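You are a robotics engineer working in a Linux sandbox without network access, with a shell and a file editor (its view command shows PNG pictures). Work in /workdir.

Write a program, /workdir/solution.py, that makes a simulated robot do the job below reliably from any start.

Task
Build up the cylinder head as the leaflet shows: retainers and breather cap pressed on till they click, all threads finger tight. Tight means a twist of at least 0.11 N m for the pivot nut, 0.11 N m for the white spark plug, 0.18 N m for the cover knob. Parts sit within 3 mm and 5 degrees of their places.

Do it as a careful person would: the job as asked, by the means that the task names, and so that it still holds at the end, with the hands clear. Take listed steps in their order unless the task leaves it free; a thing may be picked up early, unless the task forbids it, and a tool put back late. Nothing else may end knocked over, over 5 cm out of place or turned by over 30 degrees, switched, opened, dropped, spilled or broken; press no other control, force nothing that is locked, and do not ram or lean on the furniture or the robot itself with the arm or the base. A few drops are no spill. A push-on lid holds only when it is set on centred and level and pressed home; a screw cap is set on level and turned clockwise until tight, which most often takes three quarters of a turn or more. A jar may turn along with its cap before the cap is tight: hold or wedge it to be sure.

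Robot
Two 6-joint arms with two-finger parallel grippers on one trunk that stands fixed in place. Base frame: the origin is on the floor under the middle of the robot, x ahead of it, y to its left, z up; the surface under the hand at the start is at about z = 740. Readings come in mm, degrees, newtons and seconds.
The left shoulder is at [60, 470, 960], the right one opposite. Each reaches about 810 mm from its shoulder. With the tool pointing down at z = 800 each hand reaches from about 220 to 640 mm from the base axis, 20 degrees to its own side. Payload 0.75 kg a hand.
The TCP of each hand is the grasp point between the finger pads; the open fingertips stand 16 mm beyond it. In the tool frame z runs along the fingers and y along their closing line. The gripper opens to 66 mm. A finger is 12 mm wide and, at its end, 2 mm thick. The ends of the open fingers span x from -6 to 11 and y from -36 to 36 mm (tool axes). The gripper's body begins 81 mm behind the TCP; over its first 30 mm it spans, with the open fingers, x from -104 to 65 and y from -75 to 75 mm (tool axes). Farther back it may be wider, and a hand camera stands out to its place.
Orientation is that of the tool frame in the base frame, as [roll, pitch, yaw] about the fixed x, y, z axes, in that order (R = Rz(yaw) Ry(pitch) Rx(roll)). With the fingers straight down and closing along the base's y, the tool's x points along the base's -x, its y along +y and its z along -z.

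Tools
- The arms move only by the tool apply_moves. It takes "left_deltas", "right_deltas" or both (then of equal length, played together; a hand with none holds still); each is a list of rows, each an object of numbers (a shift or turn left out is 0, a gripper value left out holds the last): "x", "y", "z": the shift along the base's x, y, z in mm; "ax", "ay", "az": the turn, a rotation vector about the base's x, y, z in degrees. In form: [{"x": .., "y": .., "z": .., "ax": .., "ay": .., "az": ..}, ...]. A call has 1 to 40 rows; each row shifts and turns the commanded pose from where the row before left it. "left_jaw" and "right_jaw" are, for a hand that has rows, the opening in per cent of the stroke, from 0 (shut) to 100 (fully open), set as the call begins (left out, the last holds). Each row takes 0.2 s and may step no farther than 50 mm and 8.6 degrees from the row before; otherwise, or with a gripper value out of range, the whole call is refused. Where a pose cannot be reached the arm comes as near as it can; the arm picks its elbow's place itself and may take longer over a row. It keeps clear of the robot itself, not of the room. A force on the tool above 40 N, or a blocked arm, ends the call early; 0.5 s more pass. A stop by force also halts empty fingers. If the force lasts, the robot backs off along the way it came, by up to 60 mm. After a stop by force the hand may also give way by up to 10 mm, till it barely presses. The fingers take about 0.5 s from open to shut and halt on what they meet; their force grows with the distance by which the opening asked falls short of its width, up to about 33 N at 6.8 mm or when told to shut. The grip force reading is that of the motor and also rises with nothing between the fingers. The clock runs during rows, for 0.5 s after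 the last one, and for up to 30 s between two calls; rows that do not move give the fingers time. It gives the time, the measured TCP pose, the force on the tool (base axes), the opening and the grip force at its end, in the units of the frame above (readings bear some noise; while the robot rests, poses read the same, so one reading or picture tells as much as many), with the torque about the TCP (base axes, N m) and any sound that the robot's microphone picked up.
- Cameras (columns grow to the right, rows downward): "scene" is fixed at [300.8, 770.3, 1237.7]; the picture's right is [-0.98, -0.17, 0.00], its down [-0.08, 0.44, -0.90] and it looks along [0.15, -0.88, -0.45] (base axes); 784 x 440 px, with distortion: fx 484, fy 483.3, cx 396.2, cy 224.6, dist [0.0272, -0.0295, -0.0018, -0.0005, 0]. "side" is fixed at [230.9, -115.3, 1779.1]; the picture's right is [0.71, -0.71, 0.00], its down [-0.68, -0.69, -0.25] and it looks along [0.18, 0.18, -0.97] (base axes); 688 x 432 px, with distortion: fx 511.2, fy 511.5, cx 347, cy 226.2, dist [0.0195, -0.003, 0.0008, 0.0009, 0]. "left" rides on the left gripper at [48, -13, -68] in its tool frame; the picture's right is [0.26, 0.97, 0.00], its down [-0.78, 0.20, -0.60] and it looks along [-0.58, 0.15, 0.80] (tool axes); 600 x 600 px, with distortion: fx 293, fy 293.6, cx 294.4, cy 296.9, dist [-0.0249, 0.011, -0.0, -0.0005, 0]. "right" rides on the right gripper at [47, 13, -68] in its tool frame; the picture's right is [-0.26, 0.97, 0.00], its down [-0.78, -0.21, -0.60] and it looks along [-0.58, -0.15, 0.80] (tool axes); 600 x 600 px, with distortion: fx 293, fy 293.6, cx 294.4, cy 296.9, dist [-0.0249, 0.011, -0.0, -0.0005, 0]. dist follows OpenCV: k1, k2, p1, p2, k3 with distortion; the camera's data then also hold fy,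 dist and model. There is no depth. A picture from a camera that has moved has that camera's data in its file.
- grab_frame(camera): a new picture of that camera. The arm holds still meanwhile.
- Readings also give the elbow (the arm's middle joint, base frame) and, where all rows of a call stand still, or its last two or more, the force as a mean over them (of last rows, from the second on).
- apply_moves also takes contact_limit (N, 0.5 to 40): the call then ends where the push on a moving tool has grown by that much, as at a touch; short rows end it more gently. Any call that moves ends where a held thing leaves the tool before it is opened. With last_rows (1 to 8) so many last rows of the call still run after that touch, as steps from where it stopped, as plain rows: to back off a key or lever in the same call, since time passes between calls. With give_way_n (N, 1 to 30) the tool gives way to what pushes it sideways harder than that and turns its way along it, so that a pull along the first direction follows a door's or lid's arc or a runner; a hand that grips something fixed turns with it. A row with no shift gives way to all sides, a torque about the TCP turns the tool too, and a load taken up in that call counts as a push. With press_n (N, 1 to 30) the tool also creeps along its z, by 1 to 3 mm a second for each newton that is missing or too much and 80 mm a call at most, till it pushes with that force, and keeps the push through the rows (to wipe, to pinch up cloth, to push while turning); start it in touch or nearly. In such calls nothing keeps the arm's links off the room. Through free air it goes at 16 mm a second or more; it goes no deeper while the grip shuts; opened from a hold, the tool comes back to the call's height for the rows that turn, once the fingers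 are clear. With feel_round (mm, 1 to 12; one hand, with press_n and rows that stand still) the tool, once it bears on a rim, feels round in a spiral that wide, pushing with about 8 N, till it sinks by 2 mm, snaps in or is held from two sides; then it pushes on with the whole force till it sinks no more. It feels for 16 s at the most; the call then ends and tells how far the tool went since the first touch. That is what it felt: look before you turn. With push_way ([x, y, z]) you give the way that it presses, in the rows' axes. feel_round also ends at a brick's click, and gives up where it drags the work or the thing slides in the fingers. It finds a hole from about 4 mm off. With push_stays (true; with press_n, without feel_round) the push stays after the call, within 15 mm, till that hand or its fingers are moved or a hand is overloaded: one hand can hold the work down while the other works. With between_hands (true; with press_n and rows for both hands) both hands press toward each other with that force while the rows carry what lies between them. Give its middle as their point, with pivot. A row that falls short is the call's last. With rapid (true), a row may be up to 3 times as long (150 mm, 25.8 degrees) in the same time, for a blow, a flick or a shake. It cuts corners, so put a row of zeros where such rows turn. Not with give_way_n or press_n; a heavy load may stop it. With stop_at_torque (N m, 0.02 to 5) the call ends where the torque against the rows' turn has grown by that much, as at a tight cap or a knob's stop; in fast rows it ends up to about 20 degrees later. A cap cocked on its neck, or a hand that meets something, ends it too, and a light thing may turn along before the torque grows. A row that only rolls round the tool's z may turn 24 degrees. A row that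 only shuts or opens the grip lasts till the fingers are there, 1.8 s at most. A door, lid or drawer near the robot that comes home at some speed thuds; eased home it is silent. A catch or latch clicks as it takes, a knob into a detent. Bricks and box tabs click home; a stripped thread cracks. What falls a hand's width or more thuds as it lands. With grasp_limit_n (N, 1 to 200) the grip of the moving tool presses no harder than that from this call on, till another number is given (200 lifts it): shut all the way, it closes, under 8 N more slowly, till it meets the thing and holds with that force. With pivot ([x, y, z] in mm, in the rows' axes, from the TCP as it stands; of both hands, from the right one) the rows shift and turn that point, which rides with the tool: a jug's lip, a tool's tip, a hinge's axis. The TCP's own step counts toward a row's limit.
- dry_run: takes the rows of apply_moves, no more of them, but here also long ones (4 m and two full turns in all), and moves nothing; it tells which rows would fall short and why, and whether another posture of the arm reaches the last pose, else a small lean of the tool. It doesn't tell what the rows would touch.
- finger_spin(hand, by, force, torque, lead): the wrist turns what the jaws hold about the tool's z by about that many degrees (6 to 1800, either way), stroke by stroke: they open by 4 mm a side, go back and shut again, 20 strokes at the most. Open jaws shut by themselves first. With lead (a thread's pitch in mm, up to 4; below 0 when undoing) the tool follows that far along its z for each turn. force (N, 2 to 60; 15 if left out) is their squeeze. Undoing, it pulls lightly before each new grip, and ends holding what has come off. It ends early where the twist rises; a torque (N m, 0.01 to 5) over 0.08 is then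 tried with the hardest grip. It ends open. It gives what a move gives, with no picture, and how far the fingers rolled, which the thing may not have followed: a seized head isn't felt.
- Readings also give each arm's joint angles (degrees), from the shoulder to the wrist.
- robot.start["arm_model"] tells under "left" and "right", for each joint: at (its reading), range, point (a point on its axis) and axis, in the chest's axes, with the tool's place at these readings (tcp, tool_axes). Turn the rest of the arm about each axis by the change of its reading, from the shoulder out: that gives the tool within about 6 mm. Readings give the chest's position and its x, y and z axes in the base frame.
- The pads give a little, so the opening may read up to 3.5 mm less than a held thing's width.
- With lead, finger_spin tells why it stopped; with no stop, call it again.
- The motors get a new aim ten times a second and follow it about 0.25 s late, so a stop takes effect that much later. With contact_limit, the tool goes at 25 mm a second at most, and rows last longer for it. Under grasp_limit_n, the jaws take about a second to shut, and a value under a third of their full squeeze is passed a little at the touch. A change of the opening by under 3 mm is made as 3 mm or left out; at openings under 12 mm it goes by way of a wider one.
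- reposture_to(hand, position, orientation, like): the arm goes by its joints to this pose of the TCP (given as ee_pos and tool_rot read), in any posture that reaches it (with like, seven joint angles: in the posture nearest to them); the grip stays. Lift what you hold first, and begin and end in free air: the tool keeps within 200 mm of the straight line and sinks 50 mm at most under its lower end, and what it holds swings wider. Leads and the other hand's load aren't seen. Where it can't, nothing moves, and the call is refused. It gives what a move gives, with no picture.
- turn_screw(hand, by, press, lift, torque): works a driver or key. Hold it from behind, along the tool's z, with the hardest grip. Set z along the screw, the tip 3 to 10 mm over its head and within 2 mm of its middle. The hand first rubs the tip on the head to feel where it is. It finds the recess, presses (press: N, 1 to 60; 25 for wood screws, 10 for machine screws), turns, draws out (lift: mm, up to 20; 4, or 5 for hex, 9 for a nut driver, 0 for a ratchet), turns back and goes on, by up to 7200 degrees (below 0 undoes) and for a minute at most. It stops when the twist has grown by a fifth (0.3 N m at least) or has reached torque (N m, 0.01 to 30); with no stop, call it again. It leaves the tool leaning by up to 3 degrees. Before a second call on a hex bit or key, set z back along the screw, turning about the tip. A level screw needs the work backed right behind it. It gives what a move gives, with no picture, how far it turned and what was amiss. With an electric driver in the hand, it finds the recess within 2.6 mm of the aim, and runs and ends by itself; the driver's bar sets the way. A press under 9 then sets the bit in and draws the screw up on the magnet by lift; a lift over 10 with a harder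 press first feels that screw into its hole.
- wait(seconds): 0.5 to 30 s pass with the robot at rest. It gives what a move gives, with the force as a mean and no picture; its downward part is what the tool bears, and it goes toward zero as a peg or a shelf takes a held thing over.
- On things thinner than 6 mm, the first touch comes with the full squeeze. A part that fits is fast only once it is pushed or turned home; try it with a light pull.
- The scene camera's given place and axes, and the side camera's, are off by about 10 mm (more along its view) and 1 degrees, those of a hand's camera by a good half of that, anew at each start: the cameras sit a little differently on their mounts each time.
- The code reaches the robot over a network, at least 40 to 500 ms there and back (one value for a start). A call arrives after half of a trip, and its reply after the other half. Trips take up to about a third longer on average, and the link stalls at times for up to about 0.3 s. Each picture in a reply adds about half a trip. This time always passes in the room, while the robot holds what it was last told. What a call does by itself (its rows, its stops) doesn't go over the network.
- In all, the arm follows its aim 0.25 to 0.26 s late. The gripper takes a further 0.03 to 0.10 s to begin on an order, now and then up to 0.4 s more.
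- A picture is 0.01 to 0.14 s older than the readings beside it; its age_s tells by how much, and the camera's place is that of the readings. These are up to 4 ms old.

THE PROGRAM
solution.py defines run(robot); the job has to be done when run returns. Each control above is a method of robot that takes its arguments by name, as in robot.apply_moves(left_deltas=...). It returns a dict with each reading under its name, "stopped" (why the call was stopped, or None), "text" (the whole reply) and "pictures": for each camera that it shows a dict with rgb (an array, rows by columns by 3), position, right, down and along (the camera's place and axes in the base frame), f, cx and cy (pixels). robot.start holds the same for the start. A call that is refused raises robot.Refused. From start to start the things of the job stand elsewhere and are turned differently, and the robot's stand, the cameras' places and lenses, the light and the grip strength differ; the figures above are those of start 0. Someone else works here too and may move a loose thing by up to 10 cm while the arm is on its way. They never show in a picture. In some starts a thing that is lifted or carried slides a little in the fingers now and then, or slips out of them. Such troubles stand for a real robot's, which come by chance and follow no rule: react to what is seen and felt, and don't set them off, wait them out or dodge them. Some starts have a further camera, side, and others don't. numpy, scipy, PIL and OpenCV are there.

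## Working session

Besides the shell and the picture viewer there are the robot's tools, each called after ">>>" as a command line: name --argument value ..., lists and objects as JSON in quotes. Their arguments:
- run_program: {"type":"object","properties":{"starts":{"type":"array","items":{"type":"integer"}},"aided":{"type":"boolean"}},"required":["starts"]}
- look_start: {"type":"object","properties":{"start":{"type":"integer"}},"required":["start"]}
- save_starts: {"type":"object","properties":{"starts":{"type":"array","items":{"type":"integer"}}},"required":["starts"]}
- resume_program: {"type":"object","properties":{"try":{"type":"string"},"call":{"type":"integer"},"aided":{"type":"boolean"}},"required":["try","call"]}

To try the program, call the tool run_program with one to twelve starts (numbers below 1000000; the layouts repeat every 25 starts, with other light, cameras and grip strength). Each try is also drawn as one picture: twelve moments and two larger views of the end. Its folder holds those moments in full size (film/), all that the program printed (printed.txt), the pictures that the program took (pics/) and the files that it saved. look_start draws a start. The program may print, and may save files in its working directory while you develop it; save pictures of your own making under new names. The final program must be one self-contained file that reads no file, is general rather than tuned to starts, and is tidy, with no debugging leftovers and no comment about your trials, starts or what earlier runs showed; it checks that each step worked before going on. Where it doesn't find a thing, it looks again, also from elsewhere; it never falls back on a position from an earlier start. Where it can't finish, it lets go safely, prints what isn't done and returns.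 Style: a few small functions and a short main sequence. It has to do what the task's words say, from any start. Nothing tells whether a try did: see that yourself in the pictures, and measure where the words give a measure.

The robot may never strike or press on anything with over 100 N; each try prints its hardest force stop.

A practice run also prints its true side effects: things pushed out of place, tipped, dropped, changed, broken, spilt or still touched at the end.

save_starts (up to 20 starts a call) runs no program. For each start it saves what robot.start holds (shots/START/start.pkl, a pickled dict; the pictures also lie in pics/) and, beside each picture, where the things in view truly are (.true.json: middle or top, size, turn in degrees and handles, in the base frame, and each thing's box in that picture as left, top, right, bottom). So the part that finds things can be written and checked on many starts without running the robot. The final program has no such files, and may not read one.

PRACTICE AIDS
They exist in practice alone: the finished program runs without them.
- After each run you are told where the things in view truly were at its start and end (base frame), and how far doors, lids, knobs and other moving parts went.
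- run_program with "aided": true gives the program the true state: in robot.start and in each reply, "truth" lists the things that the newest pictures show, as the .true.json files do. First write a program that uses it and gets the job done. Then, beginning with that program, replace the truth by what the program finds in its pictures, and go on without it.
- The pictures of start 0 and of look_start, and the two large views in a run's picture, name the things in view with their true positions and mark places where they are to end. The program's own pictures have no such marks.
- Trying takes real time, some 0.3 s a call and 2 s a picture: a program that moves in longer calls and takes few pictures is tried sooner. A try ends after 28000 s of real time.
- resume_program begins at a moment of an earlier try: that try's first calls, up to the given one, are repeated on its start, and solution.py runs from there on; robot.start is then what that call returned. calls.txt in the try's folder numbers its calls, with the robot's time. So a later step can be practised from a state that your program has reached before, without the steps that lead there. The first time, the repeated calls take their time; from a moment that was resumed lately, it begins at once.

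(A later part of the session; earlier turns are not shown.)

```bash
cd /workdir && cat src/job.py
```

```text
from plan import *

# ---------------------------------------------------------------- the job

SURVEY = [(x, side * y, 0) for side in (1, -1) for x, y in ((-100, 90), (-100, 290), (110, 290), (125, 110))] + [(135, 0, 0)]
PECKS = np.vstack([np.zeros((3, 3)), ring(1.1, 0, sides=4)])
FINGER_EDGE = np.array([8.4, 0, 15])
GRIP_PLAY = np.array([1, 0.3, 1, 0.8, 2.5, 1.5])      # mm and degrees; y is along the closing line, z is up
GRIP_SLIP = np.array([2, 0.6, 5, 4, 12, 7])
ROCKER_PLAY = (0.4, 0.4, 0.4, 0.7, 0.7, 3)
TIGHT = 0.2     # N m
PATIENCE = 14   # setbacks with one part


class Team:
    """Both arms, of which one works while the other watches or is parked, and what they know of the scene."""

    def __init__(self, robot):
        self.arms = [Arm(robot, side) for side in ("left", "right")]
        self.robot, self.active, self.scene = robot, self.arms[0], None
        self.chance = np.random.default_rng(0)

    def set_out(self):
        pictures = self.robot.start["pictures"]
        for attempt in range(3):
            work = find_board([Picture(data) for data in pictures.values()])
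            if work is not None:
                deck = prism(plate((500, 1500), 0, -250, (-110, 0)), -120) + self.active.shoulder * (1, 0, 1)
                self.scene = Scene(apply(inv(work), deck))
                for arm, mate in (self.arms, self.arms[::-1]):
                    arm.set_out(work, self.scene, mate)
                for arm in self.arms:
                    arm.look(fit_fingers=True)
                return
            for arm in self.arms:
                arm.call("apply_moves", **{arm.side + "_deltas": [{"y": 30 * np.sign(arm.shoulder[1]), "z": 20}] * 2})
            pictures = {name: self.robot.grab_frame(camera=name)["pictures"][name] for name in pictures}
        raise Setback("the board is not to be seen")

    def use(self, arm):
        if not arm.mate.parked:
            arm.mate.park()
        arm.wake()
        self.active = arm
        return arm

    def vary(self, amount):
        """Give the arms other preferences, so that a new attempt goes another way."""
        for arm in self.arms:
            arm.whim = amount * self.chance.normal(size=6) / 60

    def view(self, points, distance=270, sides=[None]):
        """Pictures of each point from each side."""
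        found = [vantage(self.arms, self.scene, np.array(point, float), distance, side) for point in points for side in sides]
        pictures = []
        for arm, tool in sorted(found, key=lambda station: station[0] is not self.active):
            with suppress(Setback):
                if arm:
                    self.use(arm).travel(arm.joints(tool), jaw=STROKE)
                    pictures.append(arm.look(fit_fingers=True))
        return [picture for picture in pictures if picture.share >= 0.5]

    def circle(self, point, distance):
        """Three slanting views of a point."""
        return self.view([point], distance, ring(0.8, 1, sides=3) @ turn(self.chance.uniform(0, 120) * Z))


def survey(team):
    pictures = team.view(SURVEY)
    team.scene.place_leaflet(pictures)
    team.scene.locate([part for part in team.scene.parts if not part.perched and not part.sure], pictures)
    note("survey", team)  # dev


def search(team, part):
    """Look at its seat or holder if it was lost there, round where it was last seen, and then everywhere."""
    middle = part.last_seen
    for perch in [part.seat(), part.holder] * (middle is not None):
        if perch is not None and norm((middle - perch[:3, 3])[:2]) < 25 and (pictures := team.circle(apply(perch, part.kind.middle), 170)):
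            with suppress(Setback):
                inspect(team.scene, part, perch, pictures)
    if middle is not None and part.pose is None:
        part.last_seen = middle
        team.scene.relocate(part, team.circle(np.r_[middle[:2], floor_height(middle)], 190), 150)
        part.sure = part.pose is not None and norm((part.middle() - middle)[:2]) < 60
        note("search", team, part)  # dev
    if part.pose is None:
        part.last_seen = None
        survey(team)
    if part.pose is None:
        raise Setback("the " + part.kind.name + " is not to be seen")


def close_in(team, part):
    """Bring a hand over the part, see it from close by, and settle how to take it."""
    scene = team.scene
    for _ in range(4):
        plan = choose(team.arms, scene, part)
        note("plan", part, plan)  # dev
        arm, tool = plan.arm, plan.start @ plan.grasp.tool
        hover = lifted(tool, HOVER, away(tool))
        wide = cramp(scene.relief(), hover[None], STROKE)[0] < 2.5
        team.use(arm).travel(arm.joints(hover), jaw=STROKE if wide else plan.grasp.gap)
        if not scene.confirm(part, arm.look(part)):
            raise Setback("the " + part.kind.name + " does not lie as was thought")
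        note("confirm", part)  # dev
        start = part.kind.nearest(part.pose, plan.start)
        now = start @ plan.grasp.tool
        way = inv(tool) @ now
        if norm(way[:3, 3]) < 12 and norm(turn_vector(way)) < 15 and cheapest(arm, scene.relief(), now[None], plan.grasp.gap)[0] < plan.cost + 8:
            return plan._replace(start=start)
    raise Setback("it is unclear how the " + part.kind.name + " lies")


def gauge(arm, afresh=False):
    """Look at how the held part sits in the fingers; gives the share of its edges that were found."""
    pictures, up, across = arm.looks(arm.held), away(arm.tool), arm.tool[:3, 1]
    axes, afresh = pose(apply(arm.tool, PAD), np.c_[np.cross(across, up), across, up]), afresh or len(pictures) > 1
    frame, share, slid = track(arm.held.kind, arm.tool @ arm.grasp, pictures, GRIP_PLAY * (1 if afresh else 0.4), GRIP_SLIP, arm.share, axes)
    arm.hold = inv(arm.tool) @ frame
    if afresh or slid:
        arm.grasp, arm.share = arm.hold, share
    note("gauge", arm, share, slid, len(pictures))  # dev
    return share


def take(part, plan):
    arm, grasp, part.pose = plan.arm, plan.grasp, plan.start
    tool, height = part.pose @ grasp.tool, 18
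    arm.move(arm.line(lifted(tool, height, away(tool))), jaw=grasp.gap)
    for _ in range(5):
        part.pose, share = refit(part.kind, part.pose, [arm.look(part)], (1.5, 1.5, 0.1, 1, 1, 3))
        tool = part.pose @ grasp.tool
        miss = apply(lifted(tool, height, away(tool)) - arm.tool, PAD)
        note("near", part, share, miss)  # dev
        if share < 0.3:
            raise Setback("the " + part.kind.name + " is not under the hand")
        if not height and norm(miss[:2]) < 1.6 and abs(miss[2]) < 1.3:
            break
        height *= norm(miss[:2]) > (grasp.gap - grasp.width) / 4
        arm.move([arm.steer(lifted(tool, height, away(tool)))])
    arm.grip(0)
    if abs(arm.gap + 1 - grasp.width) > 3.5:
        part.sure = False
        raise Setback("the fingers did not close on the " + part.kind.name)
    arm.grasp = arm.hold = pose((inv(arm.tool) @ tool)[:3, 3] * (1, 0, 1)) @ inv(grasp.hold)
    arm.held, arm.share, arm.ends, arm.tries, arm.clicks = part, 0.75, plan.ends, 0, 0
    clearance, part.perched, part.sure = max(40, part.kind.clear * part.perched), False, False
    arm.rise(clearance)
    if gauge(arm, afresh=True) < 0.35:
        raise Setback("the " + part.kind.name + " does not show in the fingers")


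def best_end(arm, ends):
    """Where to let the part go, as it now sits in the fingers."""
    _, k = giving(arm, arm.scene.relief(arm.held), ends, inv(arm.hold), arm.gap)
    if k is None:
        raise Setback("the " + arm.held.kind.name + " can't be put there as it is held")
    return ends.poses[k]


def align(arm, target, within):
    """Steer the held part to a pose, or to a little over it, under the cameras' eyes; but not down against what stops it."""
    for n, patience in enumerate(np.linspace(1, 1.5, 6)):
        above = (arm.load - target)[2, 3]
        aim = lifted(target, above * (-2 < above < (4.5 if n < 2 else 99)))
        shift, spin = (aim - arm.load)[:3, 3], turn_vector(aim @ inv(arm.load))
        if max(norm(shift) / within, norm(spin / (1.6, 1.6, 2.0))) < patience:
            return
        arm.reach(aim @ inv(arm.hold), arm.hold[:3, 3], 3)
        gauge(arm)


def lower(arm, rest, height, force=0, inside=False):
    """Go down till the held part is that high over its rest, steering its tip, or the fingers once that is inside; gives the height reached."""
    kind = arm.held.kind
    shift = np.r_[(rest - arm.load)[:2, 3], kind.lowest(rest) + height - kind.lowest(arm.load)]
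    tool, spot = (lifted(rest, height) @ inv(arm.hold), PAD) if inside else (pose(shift) @ arm.tool, arm.hold[:3, 3])
    arm.reach(tool, spot, 2, pace=0.3, push=arm.lean_on(-force * Z, spot), learn=0)
    gauge(arm)
    note("lower", height, force, kind.lowest(arm.load) - kind.lowest(rest))  # dev
    return kind.lowest(arm.load) - kind.lowest(rest)


def let_go(arm, opening):
    arm.relax()
    arm.held.pose = arm.load
    arm.grip(max(arm.gap + opening, 13))
    arm.held = None
    arm.rise(45)


def set_aside(arm, ends):
    part, end = arm.held, best_end(arm, ends)
    arm.travel(arm.joints(lifted(end, 45) @ inv(arm.hold)))
    gauge(arm)
    align(arm, lifted(end, 8), 4)
    lower(arm, end, -1)
    let_go(arm, 14)
    part.pose = settled(part.kind, part.pose)
    note("aside", part)  # dev


def bites(arm):
    """Give the held nut a short turn under a light push; tells whether it then stands a pull."""
    arm.relax()
    push, path = arm.lean_on(-4 * Z, PAD), arm.through([about(arm.load[:3, 3], -degrees * Z) @ arm.tool for degrees in (15, 30, 45)])
    arm.move(path + push, learn=0)
    arm.relax()
    before = arm.tool
    arm.move([arm.q], pace=0.5, push=arm.lean_on(7 * Z, PAD), learn=0)
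    note("bites", arm, apply(arm.tool - before, PAD))  # dev
    return apply(arm.tool - before, PAD)[2] < 2.5


def enters(arm, rest, enough):
    """Lower the held part in stages, pushing a little where it sticks; tells whether it has entered and come that near to its rest."""
    kind, force, before = arm.held.kind, 0, np.inf
    mouth = max(kind.ledge - kind.loose - 1.5, 1.2)
    height = lower(arm, rest, max(mouth - 3, -1.5))
    if kind is NUT:
        return norm((arm.load - rest)[:2, 3]) < 2 and bites(arm)
    while height > 1.2 and arm.clicks < 1:
        force += 2.5 * (height > min(before - 1.5, mouth))
        if force > 8 or (height > mouth and norm((arm.load - rest)[:2, 3]) > 1.2):
            break
        before, height = height, lower(arm, rest, height - 1 if height > mouth else max(height - 18, 0), force, height <= mouth)
    return arm.clicks > 0 or (height < min(mouth, enough) and norm((arm.load - rest)[:2, 3]) < 3)


def watch(arm, rest):
    """Have the idle arm watch the other's load go in, where it can."""
    arm.mate.held.pose = arm.mate.load
    tool = outlook(arm, rest)
    note("watch", arm, tool, rest)  # dev
    if tool is not None:
        arm.wake()
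        arm.travel(arm.joints(tool), jaw=STROKE)


def insert(arm):
    """Bring the held part into its place; where it catches, lift it and try again, at last a little to one side."""
    kind, ends = arm.held.kind, arm.ends
    rest, entry = best_end(arm, ends), kind.ledge - kind.loose + 3.5
    arm.travel(arm.joints(lifted(rest, ends.lift) @ inv(arm.hold)))
    watch(arm.mate, rest)
    arm.share = 1
    gauge(arm)
    if kind.clear > kind.ledge + 5:
        align(arm, lifted(rest, kind.clear - kind.loose), 1.8)
    for n, peck in enumerate(PECKS):
        align(arm, pose(peck) @ lifted(rest, entry), 0.7)
        if enters(arm, pose(peck) @ rest, 15 if kind.click or kind is ROD or n > 1 else 3.5):
            return
        note("caught", arm, arm.load[:3, 3])  # dev
        arm.rise(max(entry + 2 - (arm.load - rest)[2, 3], 1))
        gauge(arm, afresh=True)
    raise Setback("the " + kind.name + " does not go in")


def inspect(scene, part, expected, pictures):
    """Check that a part that was let go sits where it should."""
    kind = part.kind
    frame, share, _ = track(kind, expected, pictures, (0.5, 0.5, 2, 1.5, 1.5, 2), (4, 4, 8, 8, 8, 10), 1)
    way = frame - kind.nearest(part.seat(), frame)
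    heights, yaw = apply(way, kind.hull)[:, 2], norm(way[:2, 0]) * (kind.turns < 3)
    part.pose, part.perched = frame, True
    seen = any(scene.shows(part, picture, frame, share) for picture in pictures)
    part.placed = seen and norm(way[:2, 3]) < 2.6 and np.abs(heights).max() < (kind.ledge - 1.5 if kind.click else 3.2) and yaw < 0.07
    note("inspect", part, share)  # dev
    if not seen:
        part.lose()
    if not part.placed:
        raise Setback("the " + kind.name + " does not sit right")
    if kind.turns > 2:
        part.pose = pose(part.seat()[:3, 3] + way[2, 3] * Z * bool(kind.click), turn(bearing(frame[:, 0]) * Z))
    part.done = not kind.thread and not kind.click
    if kind is COVER:
        scene.take_in(part)


def leave(arm):
    """Let the held part go in its place, and check on it."""
    part, yaw = arm.held, bearing(arm.load[:, 0])
    let_go(arm, 6)
    inspect(arm.scene, part, pose(part.seat()[:3, 3], turn(yaw * Z)), arm.looks(part))
    part.done |= bool(part.kind.click) and arm.clicks > 0


def regain(arm):
    """After a setback, see what has become of the held part; tells whether it is still to be carried."""
    part = arm.held
    arm.grip(0)
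    part.pose = arm.load
    way = (part.pose - part.seat())[:3, 3]
    if arm.gap < 2.5:
        arm.held = None
        part.lose()
    elif norm(way) < 3:
        leave(arm)
    else:
        if norm(way[:2]) < 15:
            arm.rise(max(part.kind.clear + 5 - way[2], 1))
        arm.share = 1
        gauge(arm, afresh=True)
    return arm.held is not None


def deliver(team, part):
    """Bring the held part to where it is meant to go; if that fails time and again, set it down on the board."""
    arm = team.active
    arm.tries += 1
    if arm.tries > 1 and not regain(arm):
        return
    team.use(arm)
    if arm.tries > 2 + (part.kind is ROD):
        set_aside(arm, plain_ends(arm, team.scene) if arm.tries > 4 else aside_ends([arm], team.scene, part))
    elif arm.ends.final:
        insert(arm)
        leave(arm)
    else:
        set_aside(arm, arm.ends)


def guide(arm, tool, point, within):
    """Steer a point of the empty hand to its place under the camera's eye."""
    for patience in np.linspace(1, 1.5, 5):
        arm.look()
        miss = apply(tool - arm.tool, point)
        if max(norm(miss[:2]) / within, abs(miss[2]) / 2) < patience:
            return
        arm.move([arm.steer(tool, point, 1.5)])


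def straddle(team, arm, tool, gap, within=1.6):
    """Bring the open fingers down to a pose."""
    team.use(arm).travel(arm.joints(lifted(tool, 40)), jaw=gap)
    guide(arm, lifted(tool, 16), PAD, 2)
    guide(arm, tool, PAD, within)


def press(team, part):
    """Push on the middle of the part with the fingers' edge, harder and harder till it clicks."""
    height, gap = part.kind.click
    tools = np.vstack([leaning(spun(lifted(part.pose, height)), lean, FINGER_EDGE) for lean in range(9, 50, 8)])
    arm, tool = approach(team.arms, team.scene.relief(part), tools, gap)
    if arm is None:
        raise Setback("no hand can press the " + part.kind.name)
    team.use(arm).travel(arm.joints(lifted(tool, 40)), jaw=gap)
    guide(arm, lifted(tool, 4), FINGER_EDGE, 0.8)
    arm.move([arm.steer(tool, FINGER_EDGE)], push=arm.lean_on(-2 * Z, FINGER_EDGE), learn=0)
    touch, clicks = arm.q, arm.clicks
    for force in (12, 17, 22, 27, 33):
        arm.move([touch], pace=0.3, push=arm.lean_on(-force * Z, FINGER_EDGE), learn=0)
        note("press", arm, force)  # dev
        part.done = arm.clicks > clicks
        if part.done:
            part.pose = pose(part.goal[:3, 3], part.pose[:3, :3])
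            break
    arm.relax()
    arm.rise(40)
    if not part.done:
        raise Setback("the " + part.kind.name + " does not click")


def twist(arm, tools, gap, pace):
    """One stroke with the fingers shut and back with them open; tells in which of its steps it was stopped, if in any."""
    path, stop = arm.through(tools), None
    try:
        arm.move(path[1:], pace, pause=3, rest=0, jaw=0, learn=0, stop_at_torque=TIGHT)
    except Setback as setback:
        if "torque" not in str(setback) and "held thing" not in str(setback):
            raise
        stop = np.abs(path - arm.q).sum(1).argmin()
    note("twist", arm, stop)  # dev
    arm.move(path[stop::-1], 2.5, pause=3, jaw=gap, learn=0.2)
    return stop


def straighten(team, rocker):
    """Square a rocker arm up by shutting the fingers on one of its ends."""
    tools = np.array([leaning(rocker.goal @ grip.frame, lean) for grip in ROCKER.grips[4:] for lean in range(-45, 46, 9)])
    arm, tool = approach(team.arms, team.scene.relief(rocker), tools, 23)
    if arm:
        straddle(team, arm, tool, 23, 0.5)
        arm.grip(0)
        arm.grip(23)
        arm.rise(40)
        rocker.pose, share = refit(ROCKER, rocker.goal, [arm.look(rocker)], ROCKER_PLAY)
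        note("straight", rocker, bearing(rocker.pose[:, 0]), share)  # dev


def run_down(arm, part, tools, gap, rocker):
    """Turn the part stroke by stroke till the torque stops two strokes running; but break off if the rocker under it has crept round."""
    step, stop = part.kind.thread[0] * (len(tools) - 1) / 24, None
    for _ in range(int(((part.pose - part.goal)[2, 3] + 3) / step) + 3):
        snug = stop is not None
        stop = twist(arm, lifted(part.pose, -min(step, (part.pose - part.goal)[2, 3])) @ tools, gap, 1 if snug else 2.5)
        part.pose = lifted(part.pose, -min(step * (1 if stop is None else stop / len(tools)), (part.pose - part.goal)[2, 3]))
        if snug and stop is not None and stop < 6:
            break
        arm.cal.loosen(0.3)
        picture = arm.look(rocker)
        if rocker:
            rocker.pose, share = refit(ROCKER, rocker.pose, [picture], ROCKER_PLAY)
            note("rocker", rocker, bearing(rocker.pose[:, 0]), share)  # dev
            if stop is None and 0.2 < (part.pose - part.goal)[2, 3] < 2.2 and share > 0.55 and abs(bearing(rocker.pose[:, 0]) - 0.5) > 2.8:
                return False
    with suppress(Setback):
        arm.move(arm.through(part.pose @ tools[1:4]), pause=3, jaw=0, learn=0)    # a stop springs back a little
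    note("snug", arm, part)  # dev
    return True


def tighten(team, part):
    """Turn the part down its thread till it is tight, and see that it has come down."""
    kind, scene = part.kind, team.scene
    (arm, tools), gap = stroke(team.arms, scene, part), 1.16 * kind.thread[2] + 7
    rocker = scene.parts[scene.parts.index(part) - 2] if kind is NUT else None
    note("stroke", arm, part, tools)  # dev
    straddle(team, arm, part.pose @ tools[0], gap)
    tight = run_down(arm, part, tools, gap, rocker)
    arm.grip(gap)
    arm.rise(40)
    if not tight:
        return straighten(team, rocker)
    frame, share = refit(kind, part.pose, [arm.look(part)], (0.3, 0.3, 2.5, 0.5, 0.5, 20))
    part.done = (frame - part.goal)[2, 3] < 2.5
    note("tight", arm, part, frame, share)  # dev
    if not part.done:
        part.pose, part.placed = frame, (frame - part.goal)[2, 3] < 0.8 * kind.loose
        raise Setback("the " + kind.name + " does not run down its thread")


def draw_board(team, arm, shift):
    """Take hold of the head and slide the board over the table."""
    _, tool, width, tight = handle(arm, team.scene, shift)
    straddle(team, arm, tool, width + 14)
    arm.grip(0)
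    start, base, push = arm.tool, arm.cal.base(), np.zeros(6)
    count = int(norm(shift) / 25) + 1
    with suppress(Setback):
        for q in arm.through([pose(shift * min(k / count, 1)) @ start for k in range(1, count + 5)]):
            arm.move([q], pace=0.25, push=push, learn=0)
            push = (push + 0.6 * (q - arm.q)).clip(-2.5, 2.5)
            note("draw", arm, apply(arm.tool - start, PAD))  # dev
            if arm.gap < 3 or (apply(arm.tool - start, PAD) - shift) @ unit(shift) > -4:
                break
    arm.relax()
    arm.cal.follow(pose(apply(arm.tool - start, PAD) * (1, 1, 0) * (arm.gap > 3)))
    arm.cal.loosen(6)
    arm.grip(width + 14)
    arm.rise(45)
    arm.look()
    motion = base @ inv(arm.cal.base())
    note("drawn", motion[:3, 3], bearing(motion[:, 0]))  # dev
    team.scene.follow(motion)
    arm.mate.cal.follow(motion)
    if tight:
        tight.done = False
    if motion[:3, 3] @ unit(shift) < 5:
        raise Setback("the board does not come along")
    survey(team)


def make_room(team, parts):
    """Move the board where one of these parts is out of easy reach, or back where it has strayed; tells whether it did."""
    scene = team.scene
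    costs = {part: hardship(team.arms, scene, part) for part in parts if part.pose is not None and not part.perched}
    if max(costs.values(), default=0) < AWKWARD and norm(scene.home[:2, 3]) < ASTRAY:
        return False
    for part, cost in costs.items():
        part.awkward |= cost > AWKWARD / 2
    arm, shift = best_draw(team.arms, scene, [part for part in scene.parts if part.awkward and part.pose is not None and not part.perched])
    note("room", [round(cost) for cost in costs.values()], arm and arm.side, shift)  # dev
    if arm:
        draw_board(team, arm, shift)
    return arm is not None


def recover(arm):
    """Stop pressing, and let go of anything that the hand isn't carrying."""
    with suppress(Setback):
        arm.relax()
        if not arm.held and arm.reply[arm.side + "_gripper_force"] > 5:
            arm.grip(arm.gap + 8)
        arm.anchor()
    arm.cal.loosen(3)


def advance(team, part):
    """Take the next step with a part, from whatever state it is in."""
    if team.active.held:
        deliver(team, part)
    elif part.pose is None:
        search(team, part)
    elif make_room(team, [part]):
        return
    elif not part.placed:
        take(part, close_in(team, part))
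    elif part.kind.click:
        press(team, part)
    else:
        tighten(team, part)


def build(team):
    """Work through the parts in their order. One that is in its place but won't go home is left so; one that isn't ends the work."""
    steps, setbacks = Counter(), Counter()
    while True:
        part = next((part for part in team.scene.parts if not part.done and not (part.placed and setbacks[part] > PATIENCE)), None)
        spent = setbacks[part] - PATIENCE - 5 * bool(team.active.held)
        if part is None or spent > 0 or steps[part] > 4 * PATIENCE:
            return
        note("step", team, part)  # dev
        steps[part] += 1
        try:
            advance(team, part)
        except Setback as setback:
            print(f"{part.kind.name}: {setback}")
            note("setback", team, part, setback)  # dev
            setbacks[part] += 1
            recover(team.active)
        team.vary(setbacks[part] > 1 and not part.done)


def run(robot):
    team = Team(robot)
    try:
        team.set_out()
        survey(team)
        with suppress(Setback):
            make_room(team, team.scene.parts)
        build(team)
        team.active.park()
    except Setback as setback:
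        print(setback)
    left = [part.kind.name for part in (team.scene.parts if team.scene else parts_list()) if not part.done]
    print("Not done: " + ", ".join(left) if left else "The head is built up.")
```

```bash
cd /workdir && cat src/arm.py src/kin.py
```

```text
from find import *

# ---------------------------------------------------------------- moving and looking

SLACK = np.array([0.22, 0.6, 0.42, 0.08, 0.05, 0.17])
STIFFNESS = np.array([43, 265, 227, 10, 37, 10])
JOG = np.array([0, 0, 0, 0, 0, 3])  # a brief roll makes the arm take up the smallest of steps
PAD = np.array([3.5, 0, 10])


class Setback(Exception):
    """A step went otherwise than planned."""


def sag(q):
    return np.array([0, -norm(forward(q)[:2, 3]) / 445, -0.6 * np.sin(np.radians(q[1] + q[2])), 0, 0, 0])


def slab(profile, half_width):
    return np.array([(x, y, z) for x, z in profile for y in (-half_width, half_width)], float)


HOUSING = Shape([slab([(-19, -81), (19, -81), (-19, -106), (19, -106)], 76),
                 slab([(19, -84), (54, -81), (65, -92), (54, -103), (19, -100)], 26),
                 slab([(-32, -100), (32, -100), (-32, -225), (32, -225)], 32),
                 slab([(-32, -122), (-102, -104), (-120, -132), (-32, -160)], 27)], step=9)
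BODY = np.vstack([HOUSING.corners, HOUSING.rows[:, :3], HOUSING.skin[HOUSING.skin[:, 5] > -0.5, :3]])
FINGER_RINGS = np.array([fingers(0, length)[0][4:] for length in (0, 0.15, 0.3, 0.5, 0.75, 1, 1.3, 1.6, 1.9, 2.2)])
FINGER = np.vstack([*FINGER_RINGS, *(FINGER_RINGS + np.roll(FINGER_RINGS, 1, 1)) / 2])


def finger_points(gap):
    """Points all over both fingers, tips first, for one gap or for each of several."""
    one = FINGER + np.multiply.outer(gap, [Y / 2])
    return np.stack([one, one * (1, -1, 1)], -2).reshape(*np.shape(gap), -1, 3)


def away(tool):
    """The steepest way up that passes between the fingers."""
    return unit(Z - tool[2, 1] * tool[:3, 1])


def raised(q, rise):
    """Joints with the wrist that much higher, and drawn in where the reach ends."""
    tool = forward(q)
    wrist = tool[:3, 3] - HAND * tool[:3, 2] + rise * Z
    out = norm(wrist[:2])
    wrist[:2] *= min(out - 0.25 * rise, np.sqrt(max(590 ** 2 - wrist[2] ** 2, 0))) / out
    high = inverse(pose(wrist + HAND * tool[:3, 2], tool[:3, :3]))
    return np.r_[high[:3], q[3], np.clip(q[4] + (q - high)[1:3].sum() * (abs(q[3]) < 45), *LIMITS[4]), q[5]]


def rows_needed(first, last):
    """How many even steps of the joints keep each step of the tool within a row's limits."""
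    marks = [forward(q) for q in np.linspace(first, last, 7)]
    ways = [inv(a) @ b for a, b in zip(marks, marks[1:])]
    return max(np.abs(last - first).sum() / 14, *(6 * max(norm(way[:3, 3]) / 38, norm(turn_vector(way)) / 6.8) for way in ways))


class Arm:
    """One arm and its camera. Poses are in the work frame; `hold` is that of the held part in the tool's."""

    def __init__(self, robot, side):
        self.robot, self.side, start = robot, side, robot.start
        self.shoulder = np.round(np.add(start["chest position"], start["arm_model"][side]["point"][1]))
        self.held, self.parked, self.clicks, self.whim, self.sight = None, False, 0, np.zeros(6), 1
        self.read(start)
        self.aim, self.bias, self.command = self.q, np.zeros(6), None
        self.mount = inv(pose(self.shoulder) @ forward(self.q)) @ Picture(start["pictures"][side]).pose

    def set_out(self, work, scene, mate):
        self.scene, self.mate, self.cal = scene, mate, Calibration(pose(-self.shoulder) @ work, self.mount)
        self.anchor()

    def read(self, reply):
        roll, pitch, yaw = reply[self.side + "_tool_rot"]
        q = inverse(pose(reply[self.side + "_ee_pos"] - self.shoulder, turn(yaw * Z) @ turn(pitch * Y) @ turn(roll * X)))
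        told = np.array(reply[self.side + "_joint angles"])[[0, 1, 3, 4, 5, 6]]
        told = told * ((-1, 1, 1, -1, 1, -1) if self.side == "left" else 1)
        self.q = told if np.abs(q - told).max() > 0.5 else q
        self.gap, self.reply = reply[self.side + "_finger_gap"], reply
        self.listen(reply)

    def listen(self, reply):
        heard = str(reply.get("heard"))
        self.clicks += heard.count("snap") + heard.count("click") - heard.count("pop")

    @property
    def tool(self):
        return self.cal.tool(self.q)

    @property
    def load(self):
        """The pose of the held part."""
        return self.tool @ self.hold

    def bodies(self):
        """The corners of the fingers, the pieces of the hand and the forearm."""
        tool, upper = self.tool, self.cal.base() @ pose(rotation=turn(self.q[0] * Z) @ turn((self.q[1] + BEND) * Y))
        forearm = np.vstack([post(38, -38, 38, sides=6) + end for end in (apply(upper, UPPER * Z), apply(tool, -HAND * Z))])
        return [apply(tool, corners) for corners in (*fingers(self.gap, 2.2, 0.5), *HOUSING.bodies)] + [forearm]

    def joints(self, tools):
        """The readings at which the tool truly has these poses."""
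        return inverse(inv(self.cal.base()) @ tools) - self.cal.offset()

    def call(self, name, **arguments):
        try:
            self.read(getattr(self.robot, name)(**arguments))
        except self.robot.Refused as refusal:
            raise Setback(str(refusal)) from None
        return self.reply["stopped"]

    def anchor(self):
        """Moves are relative to a commanded pose that no reading shows; this sets it to a known one."""
        self.aim, self.command = self.q, forward(self.q + sag(self.q) + self.bias)
        turns = Rotation.from_matrix(self.command[:3, :3]).as_euler("xyz", degrees=True)
        self.call("reposture_to", hand=self.side, position=list(self.command[:3, 3] + self.shoulder),
                  orientation=list(turns), like=self.reply[self.side + "_joint angles"])

    def move(self, path, pace=1.0, pause=0, rest=1, jaw=None, push=np.zeros(6), learn=0.4, **options):
        """Run through joint targets, leading each joint by its friction's slack, and at last by `push`.

        The share `learn` of what the joints then fall short is put down to sag and not to a touch.
        """
        start, here, aims = self.q, self.q, [self.aim]
        for n, q in enumerate(path):
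            q = q + push * (n == len(path) - 1)
            first, last = aims[-1], q + np.sign(q - here) * (np.abs(q - here) > 0.04) * SLACK
            count = int(rows_needed(first, last) / pace) + 1
            aims += [first + (last - first) * (k + 1) / count for k in range(count)]
            here = q
        if len(path) and np.abs(aims[-1] - aims[-2]).max() < 2 and learn:
            aims.insert(-1, aims[-1] + JOG)
        poses = [self.command] + [forward(q + sag(q) + self.bias) for q in aims[1:]]
        steps = [np.r_[(b - a)[:3, 3], turn_vector(b @ inv(a))] for a, b in zip(poses, poses[1:])]
        rows = [{}] * pause + [dict(zip(("x", "y", "z", "ax", "ay", "az"), map(float, row))) for row in steps] + [{}] * rest
        if jaw is not None:
            options[self.side + "_jaw"] = float(np.clip(100 * jaw / STROKE, 0, 100))
        if pace > 1:
            options["rapid"] = True
        for k in range(0, len(rows), 40):
            if stop := self.call("apply_moves", **{self.side + "_deltas": rows[k:k + 40]}, **options):
                self.anchor()
                raise Setback(stop)
        self.aim, self.command = aims[-1], poses[-1]
        stirred = np.where(np.abs(self.q - start) > 0.05, 1, 0.5)
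        self.bias = np.clip(self.bias + learn * stirred * np.clip(here - self.q, -1, 1), -1, 1)

    def grip(self, gap):
        self.move([], rest=3, jaw=gap, learn=0)

    def relax(self):
        """Stop pressing on whatever the hand touches."""
        if (np.abs(self.aim - self.q) - SLACK).max() > 0.3:
            self.move([self.q], learn=0)

    def lean_on(self, force, point):
        """How far each joint must be aimed beyond its place for a point of the tool to push with this force."""
        here = apply(self.tool, point)
        levers = [(apply(self.cal.tool(self.q + np.degrees(1e-3) * e), point) - here) for e in np.eye(6)]
        return np.degrees(np.array(levers) @ force / STIFFNESS)

    def steer(self, goal, point=PAD, leeway=1.0):
        """Joint targets that bring a point of the tool to its place, sparing the large, sticky joints."""
        def miss(q):
            tool = self.cal.tool(q)
            return np.r_[apply(tool, point) - apply(goal, point), turn_vector(tool @ inv(goal))] / (0.2, 0.2, leeway / 2, 0.6, 0.6, 0.6)

        exact, options = self.through([goal], point)[0], []
        rate = np.transpose([(miss(exact + 0.1 * e) - miss(exact)) * 10 for e in np.eye(6)])
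        for large in itertools.product((False, True), repeat=3):
            free = np.r_[large, True, True, True]
            q = np.where(free, exact, self.q)
            q[free] -= np.linalg.solve(rate[:, free].T @ rate[:, free] + np.eye(free.sum()) / 4, rate[:, free].T @ rate @ (q - exact))
            options.append((norm(rate @ (q - exact)) ** 2 + free @ (5, 2, 8, 0, 0, 0), q))
        return min(options, key=lambda option: option[0])[1]

    def through(self, tools, point=PAD):
        """Joint targets for these poses; where a joint ends or would swing round, the tool leans a little about the point."""
        def miss(q):
            now = self.cal.tool(q)
            return np.r_[apply(now - tool, point), turn_vector(now @ inv(tool)), (q - path[-1]) / 25]

        path = [self.q.clip(*LIMITS.T)]
        for tool, q in zip(tools, self.joints(np.array(tools))):
            if not allowed(q) or np.abs(q - path[-1]).max() > 50:
                q = least_squares(miss, path[-1], bounds=LIMITS.T, max_nfev=30).x
                if norm(miss(q)[:6]) > 6:
                    raise Setback("a pose is out of reach")
            path.append(q)
        return np.array(path[1:])

    def line(self, goal):
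        """Joint targets along the straight way to a pose."""
        start = self.tool
        shift, spin = (goal - start)[:3, 3], turn_vector(goal @ inv(start))
        count = int(max(norm(shift) / 20, norm(spin) / 6)) + 1
        return self.through([pose(start[:3, 3] + t * shift, turn(t * spin) @ start[:3, :3]) for t in np.arange(1, count + 1) / count])

    def reach(self, goal, point=PAD, leeway=1.0, **options):
        """Go straight to a pose, with care for where that point of the tool ends."""
        self.move([*self.line(goal)[:-1], self.steer(goal, point, leeway)], **options)

    def rise(self, height):
        """Up from the work, making sure that the hand does get there."""
        goal = lifted(self.tool, height, Z if self.held else away(self.tool))
        for _ in range(3):
            self.move(self.line(goal) if allowed(self.joints(goal)) else [raised(self.q, height)], learn=0)
            if (goal - self.tool)[2, 3] < 8:
                return
        raise Setback("the hand does not come free")

    def travel(self, goal, jaw=None):
        """Go to joint angles by the lowest way that keeps clear of the room and of the other arm."""
        points = np.vstack([BODY, finger_points(round(self.gap)), finger_points(round(jaw or self.gap))])
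        if self.held:
            points = np.vstack([points, apply(self.hold, self.held.kind.hull)])
        solids = self.scene.obstacles(self.held) + [faces(body) for body in self.mate.bodies()]

        def room(q):
            return depth_outside(solids, apply(self.cal.tool(q), points)).min()

        for caution in (1, 0.4, 0.1):
            if room(self.q) < 5 / caution:
                self.rise(40)
            need = caution * max(1, min(22, room(self.q) - 3, room(goal) - 3))
            for up, down in sorted(itertools.product((0, 40, 80, 130, 190, 260), repeat=2), key=sum):
                path = [raised(self.q, up)] * (up > 0) + [raised(goal, down)] * (down > 0) + [goal]
                legs = zip([self.q] + path, path)
                if all(room(a + t * (b - a)) > need for a, b in legs for t in np.linspace(1, 0, int(np.abs(b - a).max() / 2) + 2)):
                    return self.move(path, jaw=jaw, rest=2, learn=0.2)
        raise Setback("there is no free way")

    def park(self):
        self.travel(np.array([-10 * np.sign(self.shoulder[1]), -25, 125, 0, 70, 0]))
        self.parked = True

    def wake(self):
        self.cal.loosen(2 * self.parked)
        self.parked = False

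    def snap(self):
        reply = self.robot.grab_frame(camera=self.side)
        picture = Picture(reply["pictures"][self.side])
        self.listen(reply)
        q = inverse(pose(-self.shoulder) @ picture.pose @ inv(self.mount))
        if np.abs(q - self.q).max() < 2:
            self.q = q
        self.cal.travel(self.q)
        return picture

    def orient(self, picture):
        """Correct the calibration from the fixtures in a picture; where they fit poorly, the board may have shifted."""
        def frame_of(state):
            return inv(self.cal.tool(self.q, state) @ self.cal.seat(state))

        loose = copy.copy(self.cal)
        self.cal.loosen(0.1)
        share = self.cal.learn(picture, self.scene.fixtures, frame_of)
        if share < np.clip(self.sight - 0.08, 0.5, 0.65):
            loose.loosen(8)
            if (other := loose.learn(picture, self.scene.fixtures, frame_of)) > max(0.62, share + 0.1):
                self.cal, share = loose, other
        self.sight = picture.share = share

    def frame(self, picture):
        """Note in a picture where the camera and the hands are."""
        if self.held:
            self.held.pose = self.load
        bodies = self.bodies()[:2] + ([] if self.mate.parked else self.mate.bodies())
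        picture.pose, picture.hands = self.tool @ self.cal.seat(), [faces(body) for body in bodies]

    def look(self, part=None, fit_fingers=False):
        """A picture for seeing that part; its pose is fitted to the fixtures in it."""
        picture = self.snap()
        if fit_fingers:
            self.cal.learn(picture, finger_outline(self.gap), lambda state: inv(self.cal.seat(state)), 0.82)
        self.frame(picture)
        picture.blind = moved(picture.hands + self.scene.part_solids(), inv(picture.pose))
        self.orient(picture)
        self.frame(picture)
        self.scene.screen(picture, part)
        note("look", self, picture, part)  # dev
        return picture

    def looks(self, part):
        """That picture, and the other hand's too if it is watching."""
        pictures = [arm.look(part) for arm in (self, self.mate) if not arm.parked]
        return pictures[:1] + [picture for picture in pictures[1:] if picture.share > 0.5]
from world import *

# ---------------------------------------------------------------- the arms' build

UPPER, FORE, HAND, BEND = 305.86, 300.0, 199.7, 11.236
LIMITS = np.array([(-170, 170), (-100, 66), (16, 170), (-165, 165), (10, 121), (-170, 170)])
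DOWN = np.diag([-1.0, 1, -1])
STROKE = 66.0
FINGER_TIP = np.array([(-1.32, -0.1, 14.7), (8.43, 0.04, 15), (8.28, 1.9, 15), (-1.3, 1.9, 14.7)])
FINGER_ROOT = np.array([(-13.83, 3.4, -20), (15.03, 3.85, -20), (15.3, 17.28, -20), (-13.8, 17.3, -20)])


def forward(q):
    """The tool's pose, from the shoulder, at these joint angles."""
    waist = turn(q[0] * Z)
    fore = waist @ turn((q[1] + q[2]) * Y)
    tool = fore @ turn(q[3] * Z) @ turn(q[4] * Y) @ turn(q[5] * Z)
    return pose(UPPER * waist @ turn((q[1] + BEND) * Y) @ Z + FORE * fore @ Z + HAND * tool @ Z, tool)


def inverse(tool):
    """Joint angles for poses from the shoulder; beyond reach the elbow is dead straight, which is past its limit."""
    x, y, z = np.moveaxis(tool[..., :3, 3] - HAND * tool[..., :3, 2], -1, 0)
    elbow = np.arccos(np.clip((x * x + y * y + z * z - UPPER ** 2 - FORE ** 2) / (2 * UPPER * FORE), -1, 1))
    waist, upper = np.arctan2(y, x), np.arctan2(np.hypot(x, y), z) - np.arctan2(FORE * np.sin(elbow), UPPER + FORE * np.cos(elbow))
    m = Rotation.from_euler("yz", np.stack([upper + elbow, waist], -1)).inv().as_matrix() @ tool[..., :3, :3]
    wrist = np.arctan2(m[..., 1, 2], m[..., 0, 2]), np.arccos(m[..., 2, 2].clip(-1, 1)), np.arctan2(m[..., 2, 1], -m[..., 2, 0])
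    return np.degrees(np.stack([waist, upper, elbow, *wrist], -1)) + (0, -BEND, BEND, 0, 0, 0)


def allowed(q, margin=0):
    margin = margin * np.array([1, 0.5, 1, 1, 1, 1])
    return ((LIMITS[:, 0] + margin < q) & (q < LIMITS[:, 1] - margin)).all(-1)


def fingers(gap, length=1.0, margin=0.0):
    """Corners of both fingers; `length` 1 reaches 35 mm back from the tips."""
    corners = np.vstack([FINGER_TIP, FINGER_TIP + length * (FINGER_ROOT - FINGER_TIP)])
    corners = corners + margin * np.array([(-1, -1, 1), (1, -1, 1), (1, 1, 1), (-1, 1, 1)] * 2)
    return [(corners + gap / 2 * Y) * (1, s, 1) for s in (1, -1)]


def finger_outline(gap):
    pairs = ((0, 4), (0, 1), (2, 6))
    return Shape([], lines=[finger[[a, b]] for finger in fingers(gap, 0.9) for a, b in pairs], step=1.0)


class Calibration:
    """Kalman filter of what one arm's readings leave out.

    State: the work's place and turn (4), the camera's seat (6), steady (6) and passing (6) joint errors.
    """

    PRIOR = np.r_[25, 25, 3, 3, 5, 5, 8, 0.7, 0.7, 0.7, 1.5, 1, 1, 3, 2.5, 4, np.zeros(6)]
    PLAY = np.array([0.1, 0.12, 0.12, 0.25, 0.25, 0.3])

    def __init__(self, work, mount):
        self.work, self.mount, self.q = work, mount, None
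        self.state, self.spread = np.zeros(22), np.diag(self.PRIOR ** 2)

    def base(self, state=None):
        """The shoulder's pose in the work frame."""
        s = self.state if state is None else state
        return inv(self.work @ pose(s[:3], turn(s[3] * Z)))

    def offset(self, state=None):
        s = self.state if state is None else state
        return s[10:16] + s[16:]

    def tool(self, q, state=None):
        return self.base(state) @ forward(q + self.offset(state))

    def seat(self, state=None):
        return self.mount @ nudge((self.state if state is None else state)[4:10])

    def travel(self, q):
        """The passing errors fade as the joints move."""
        way = 1e3 if self.q is None else np.abs(q - self.q) + 0.1 * np.abs(q - self.q).max()
        keep = np.r_[np.ones(16), np.exp(-(way + 0.3) / 12) * np.ones(6)]
        self.q, self.state = q, self.state * keep
        self.spread = keep[:, None] * self.spread * keep + np.diag((1 - keep ** 2) * np.r_[np.zeros(16), self.PLAY] ** 2)

    def follow(self, motion):
        """The board has made this motion."""
        self.work = inv(self.base()) @ motion @ self.base() @ self.work

    def loosen(self, mm):
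        """The board may have shifted by about that much."""
        self.spread = self.spread + np.diag(np.r_[mm, mm, 0, mm / 4, np.zeros(18)] ** 2)

    def learn(self, picture, shape, frame_of, least=0):
        """Correct the state from a shape that stands at frame_of(state) before the camera.

        Gives the share of it that was found, or a half where too little of it is in view.
        """
        root = np.linalg.cholesky(self.spread + 1e-9 * np.eye(22))
        views, x, fits = [(picture, shape)], np.zeros(22), []

        def place(x):
            return [frame_of(self.state + root @ x)]

        found = list(linearise(views, place, x))
        if not found or len(found[0][1]) < 40:
            return 0.5
        doubt = np.median(norm(found[0][4], axis=(1, 2)))
        for attempt in range(4 if doubt > 10 else 1):
            if doubt > 4:
                x = search(views, place, x, np.geomspace(doubt, 3, int(doubt ** 0.4) + 7), attempt)
            fits.append(fit(views, place, x, (7, 4, 2, 2)))
            if fits[-1][2] > max(least, 0.65):
                break
        x, information, share = max(fits, key=lambda result: result[2])
        if share > max(least, np.interp(doubt, (6, 15), (0.45, 0.62))):
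            self.state, self.spread = self.state + root @ x, root @ inv(information) @ root.T
        return share
```

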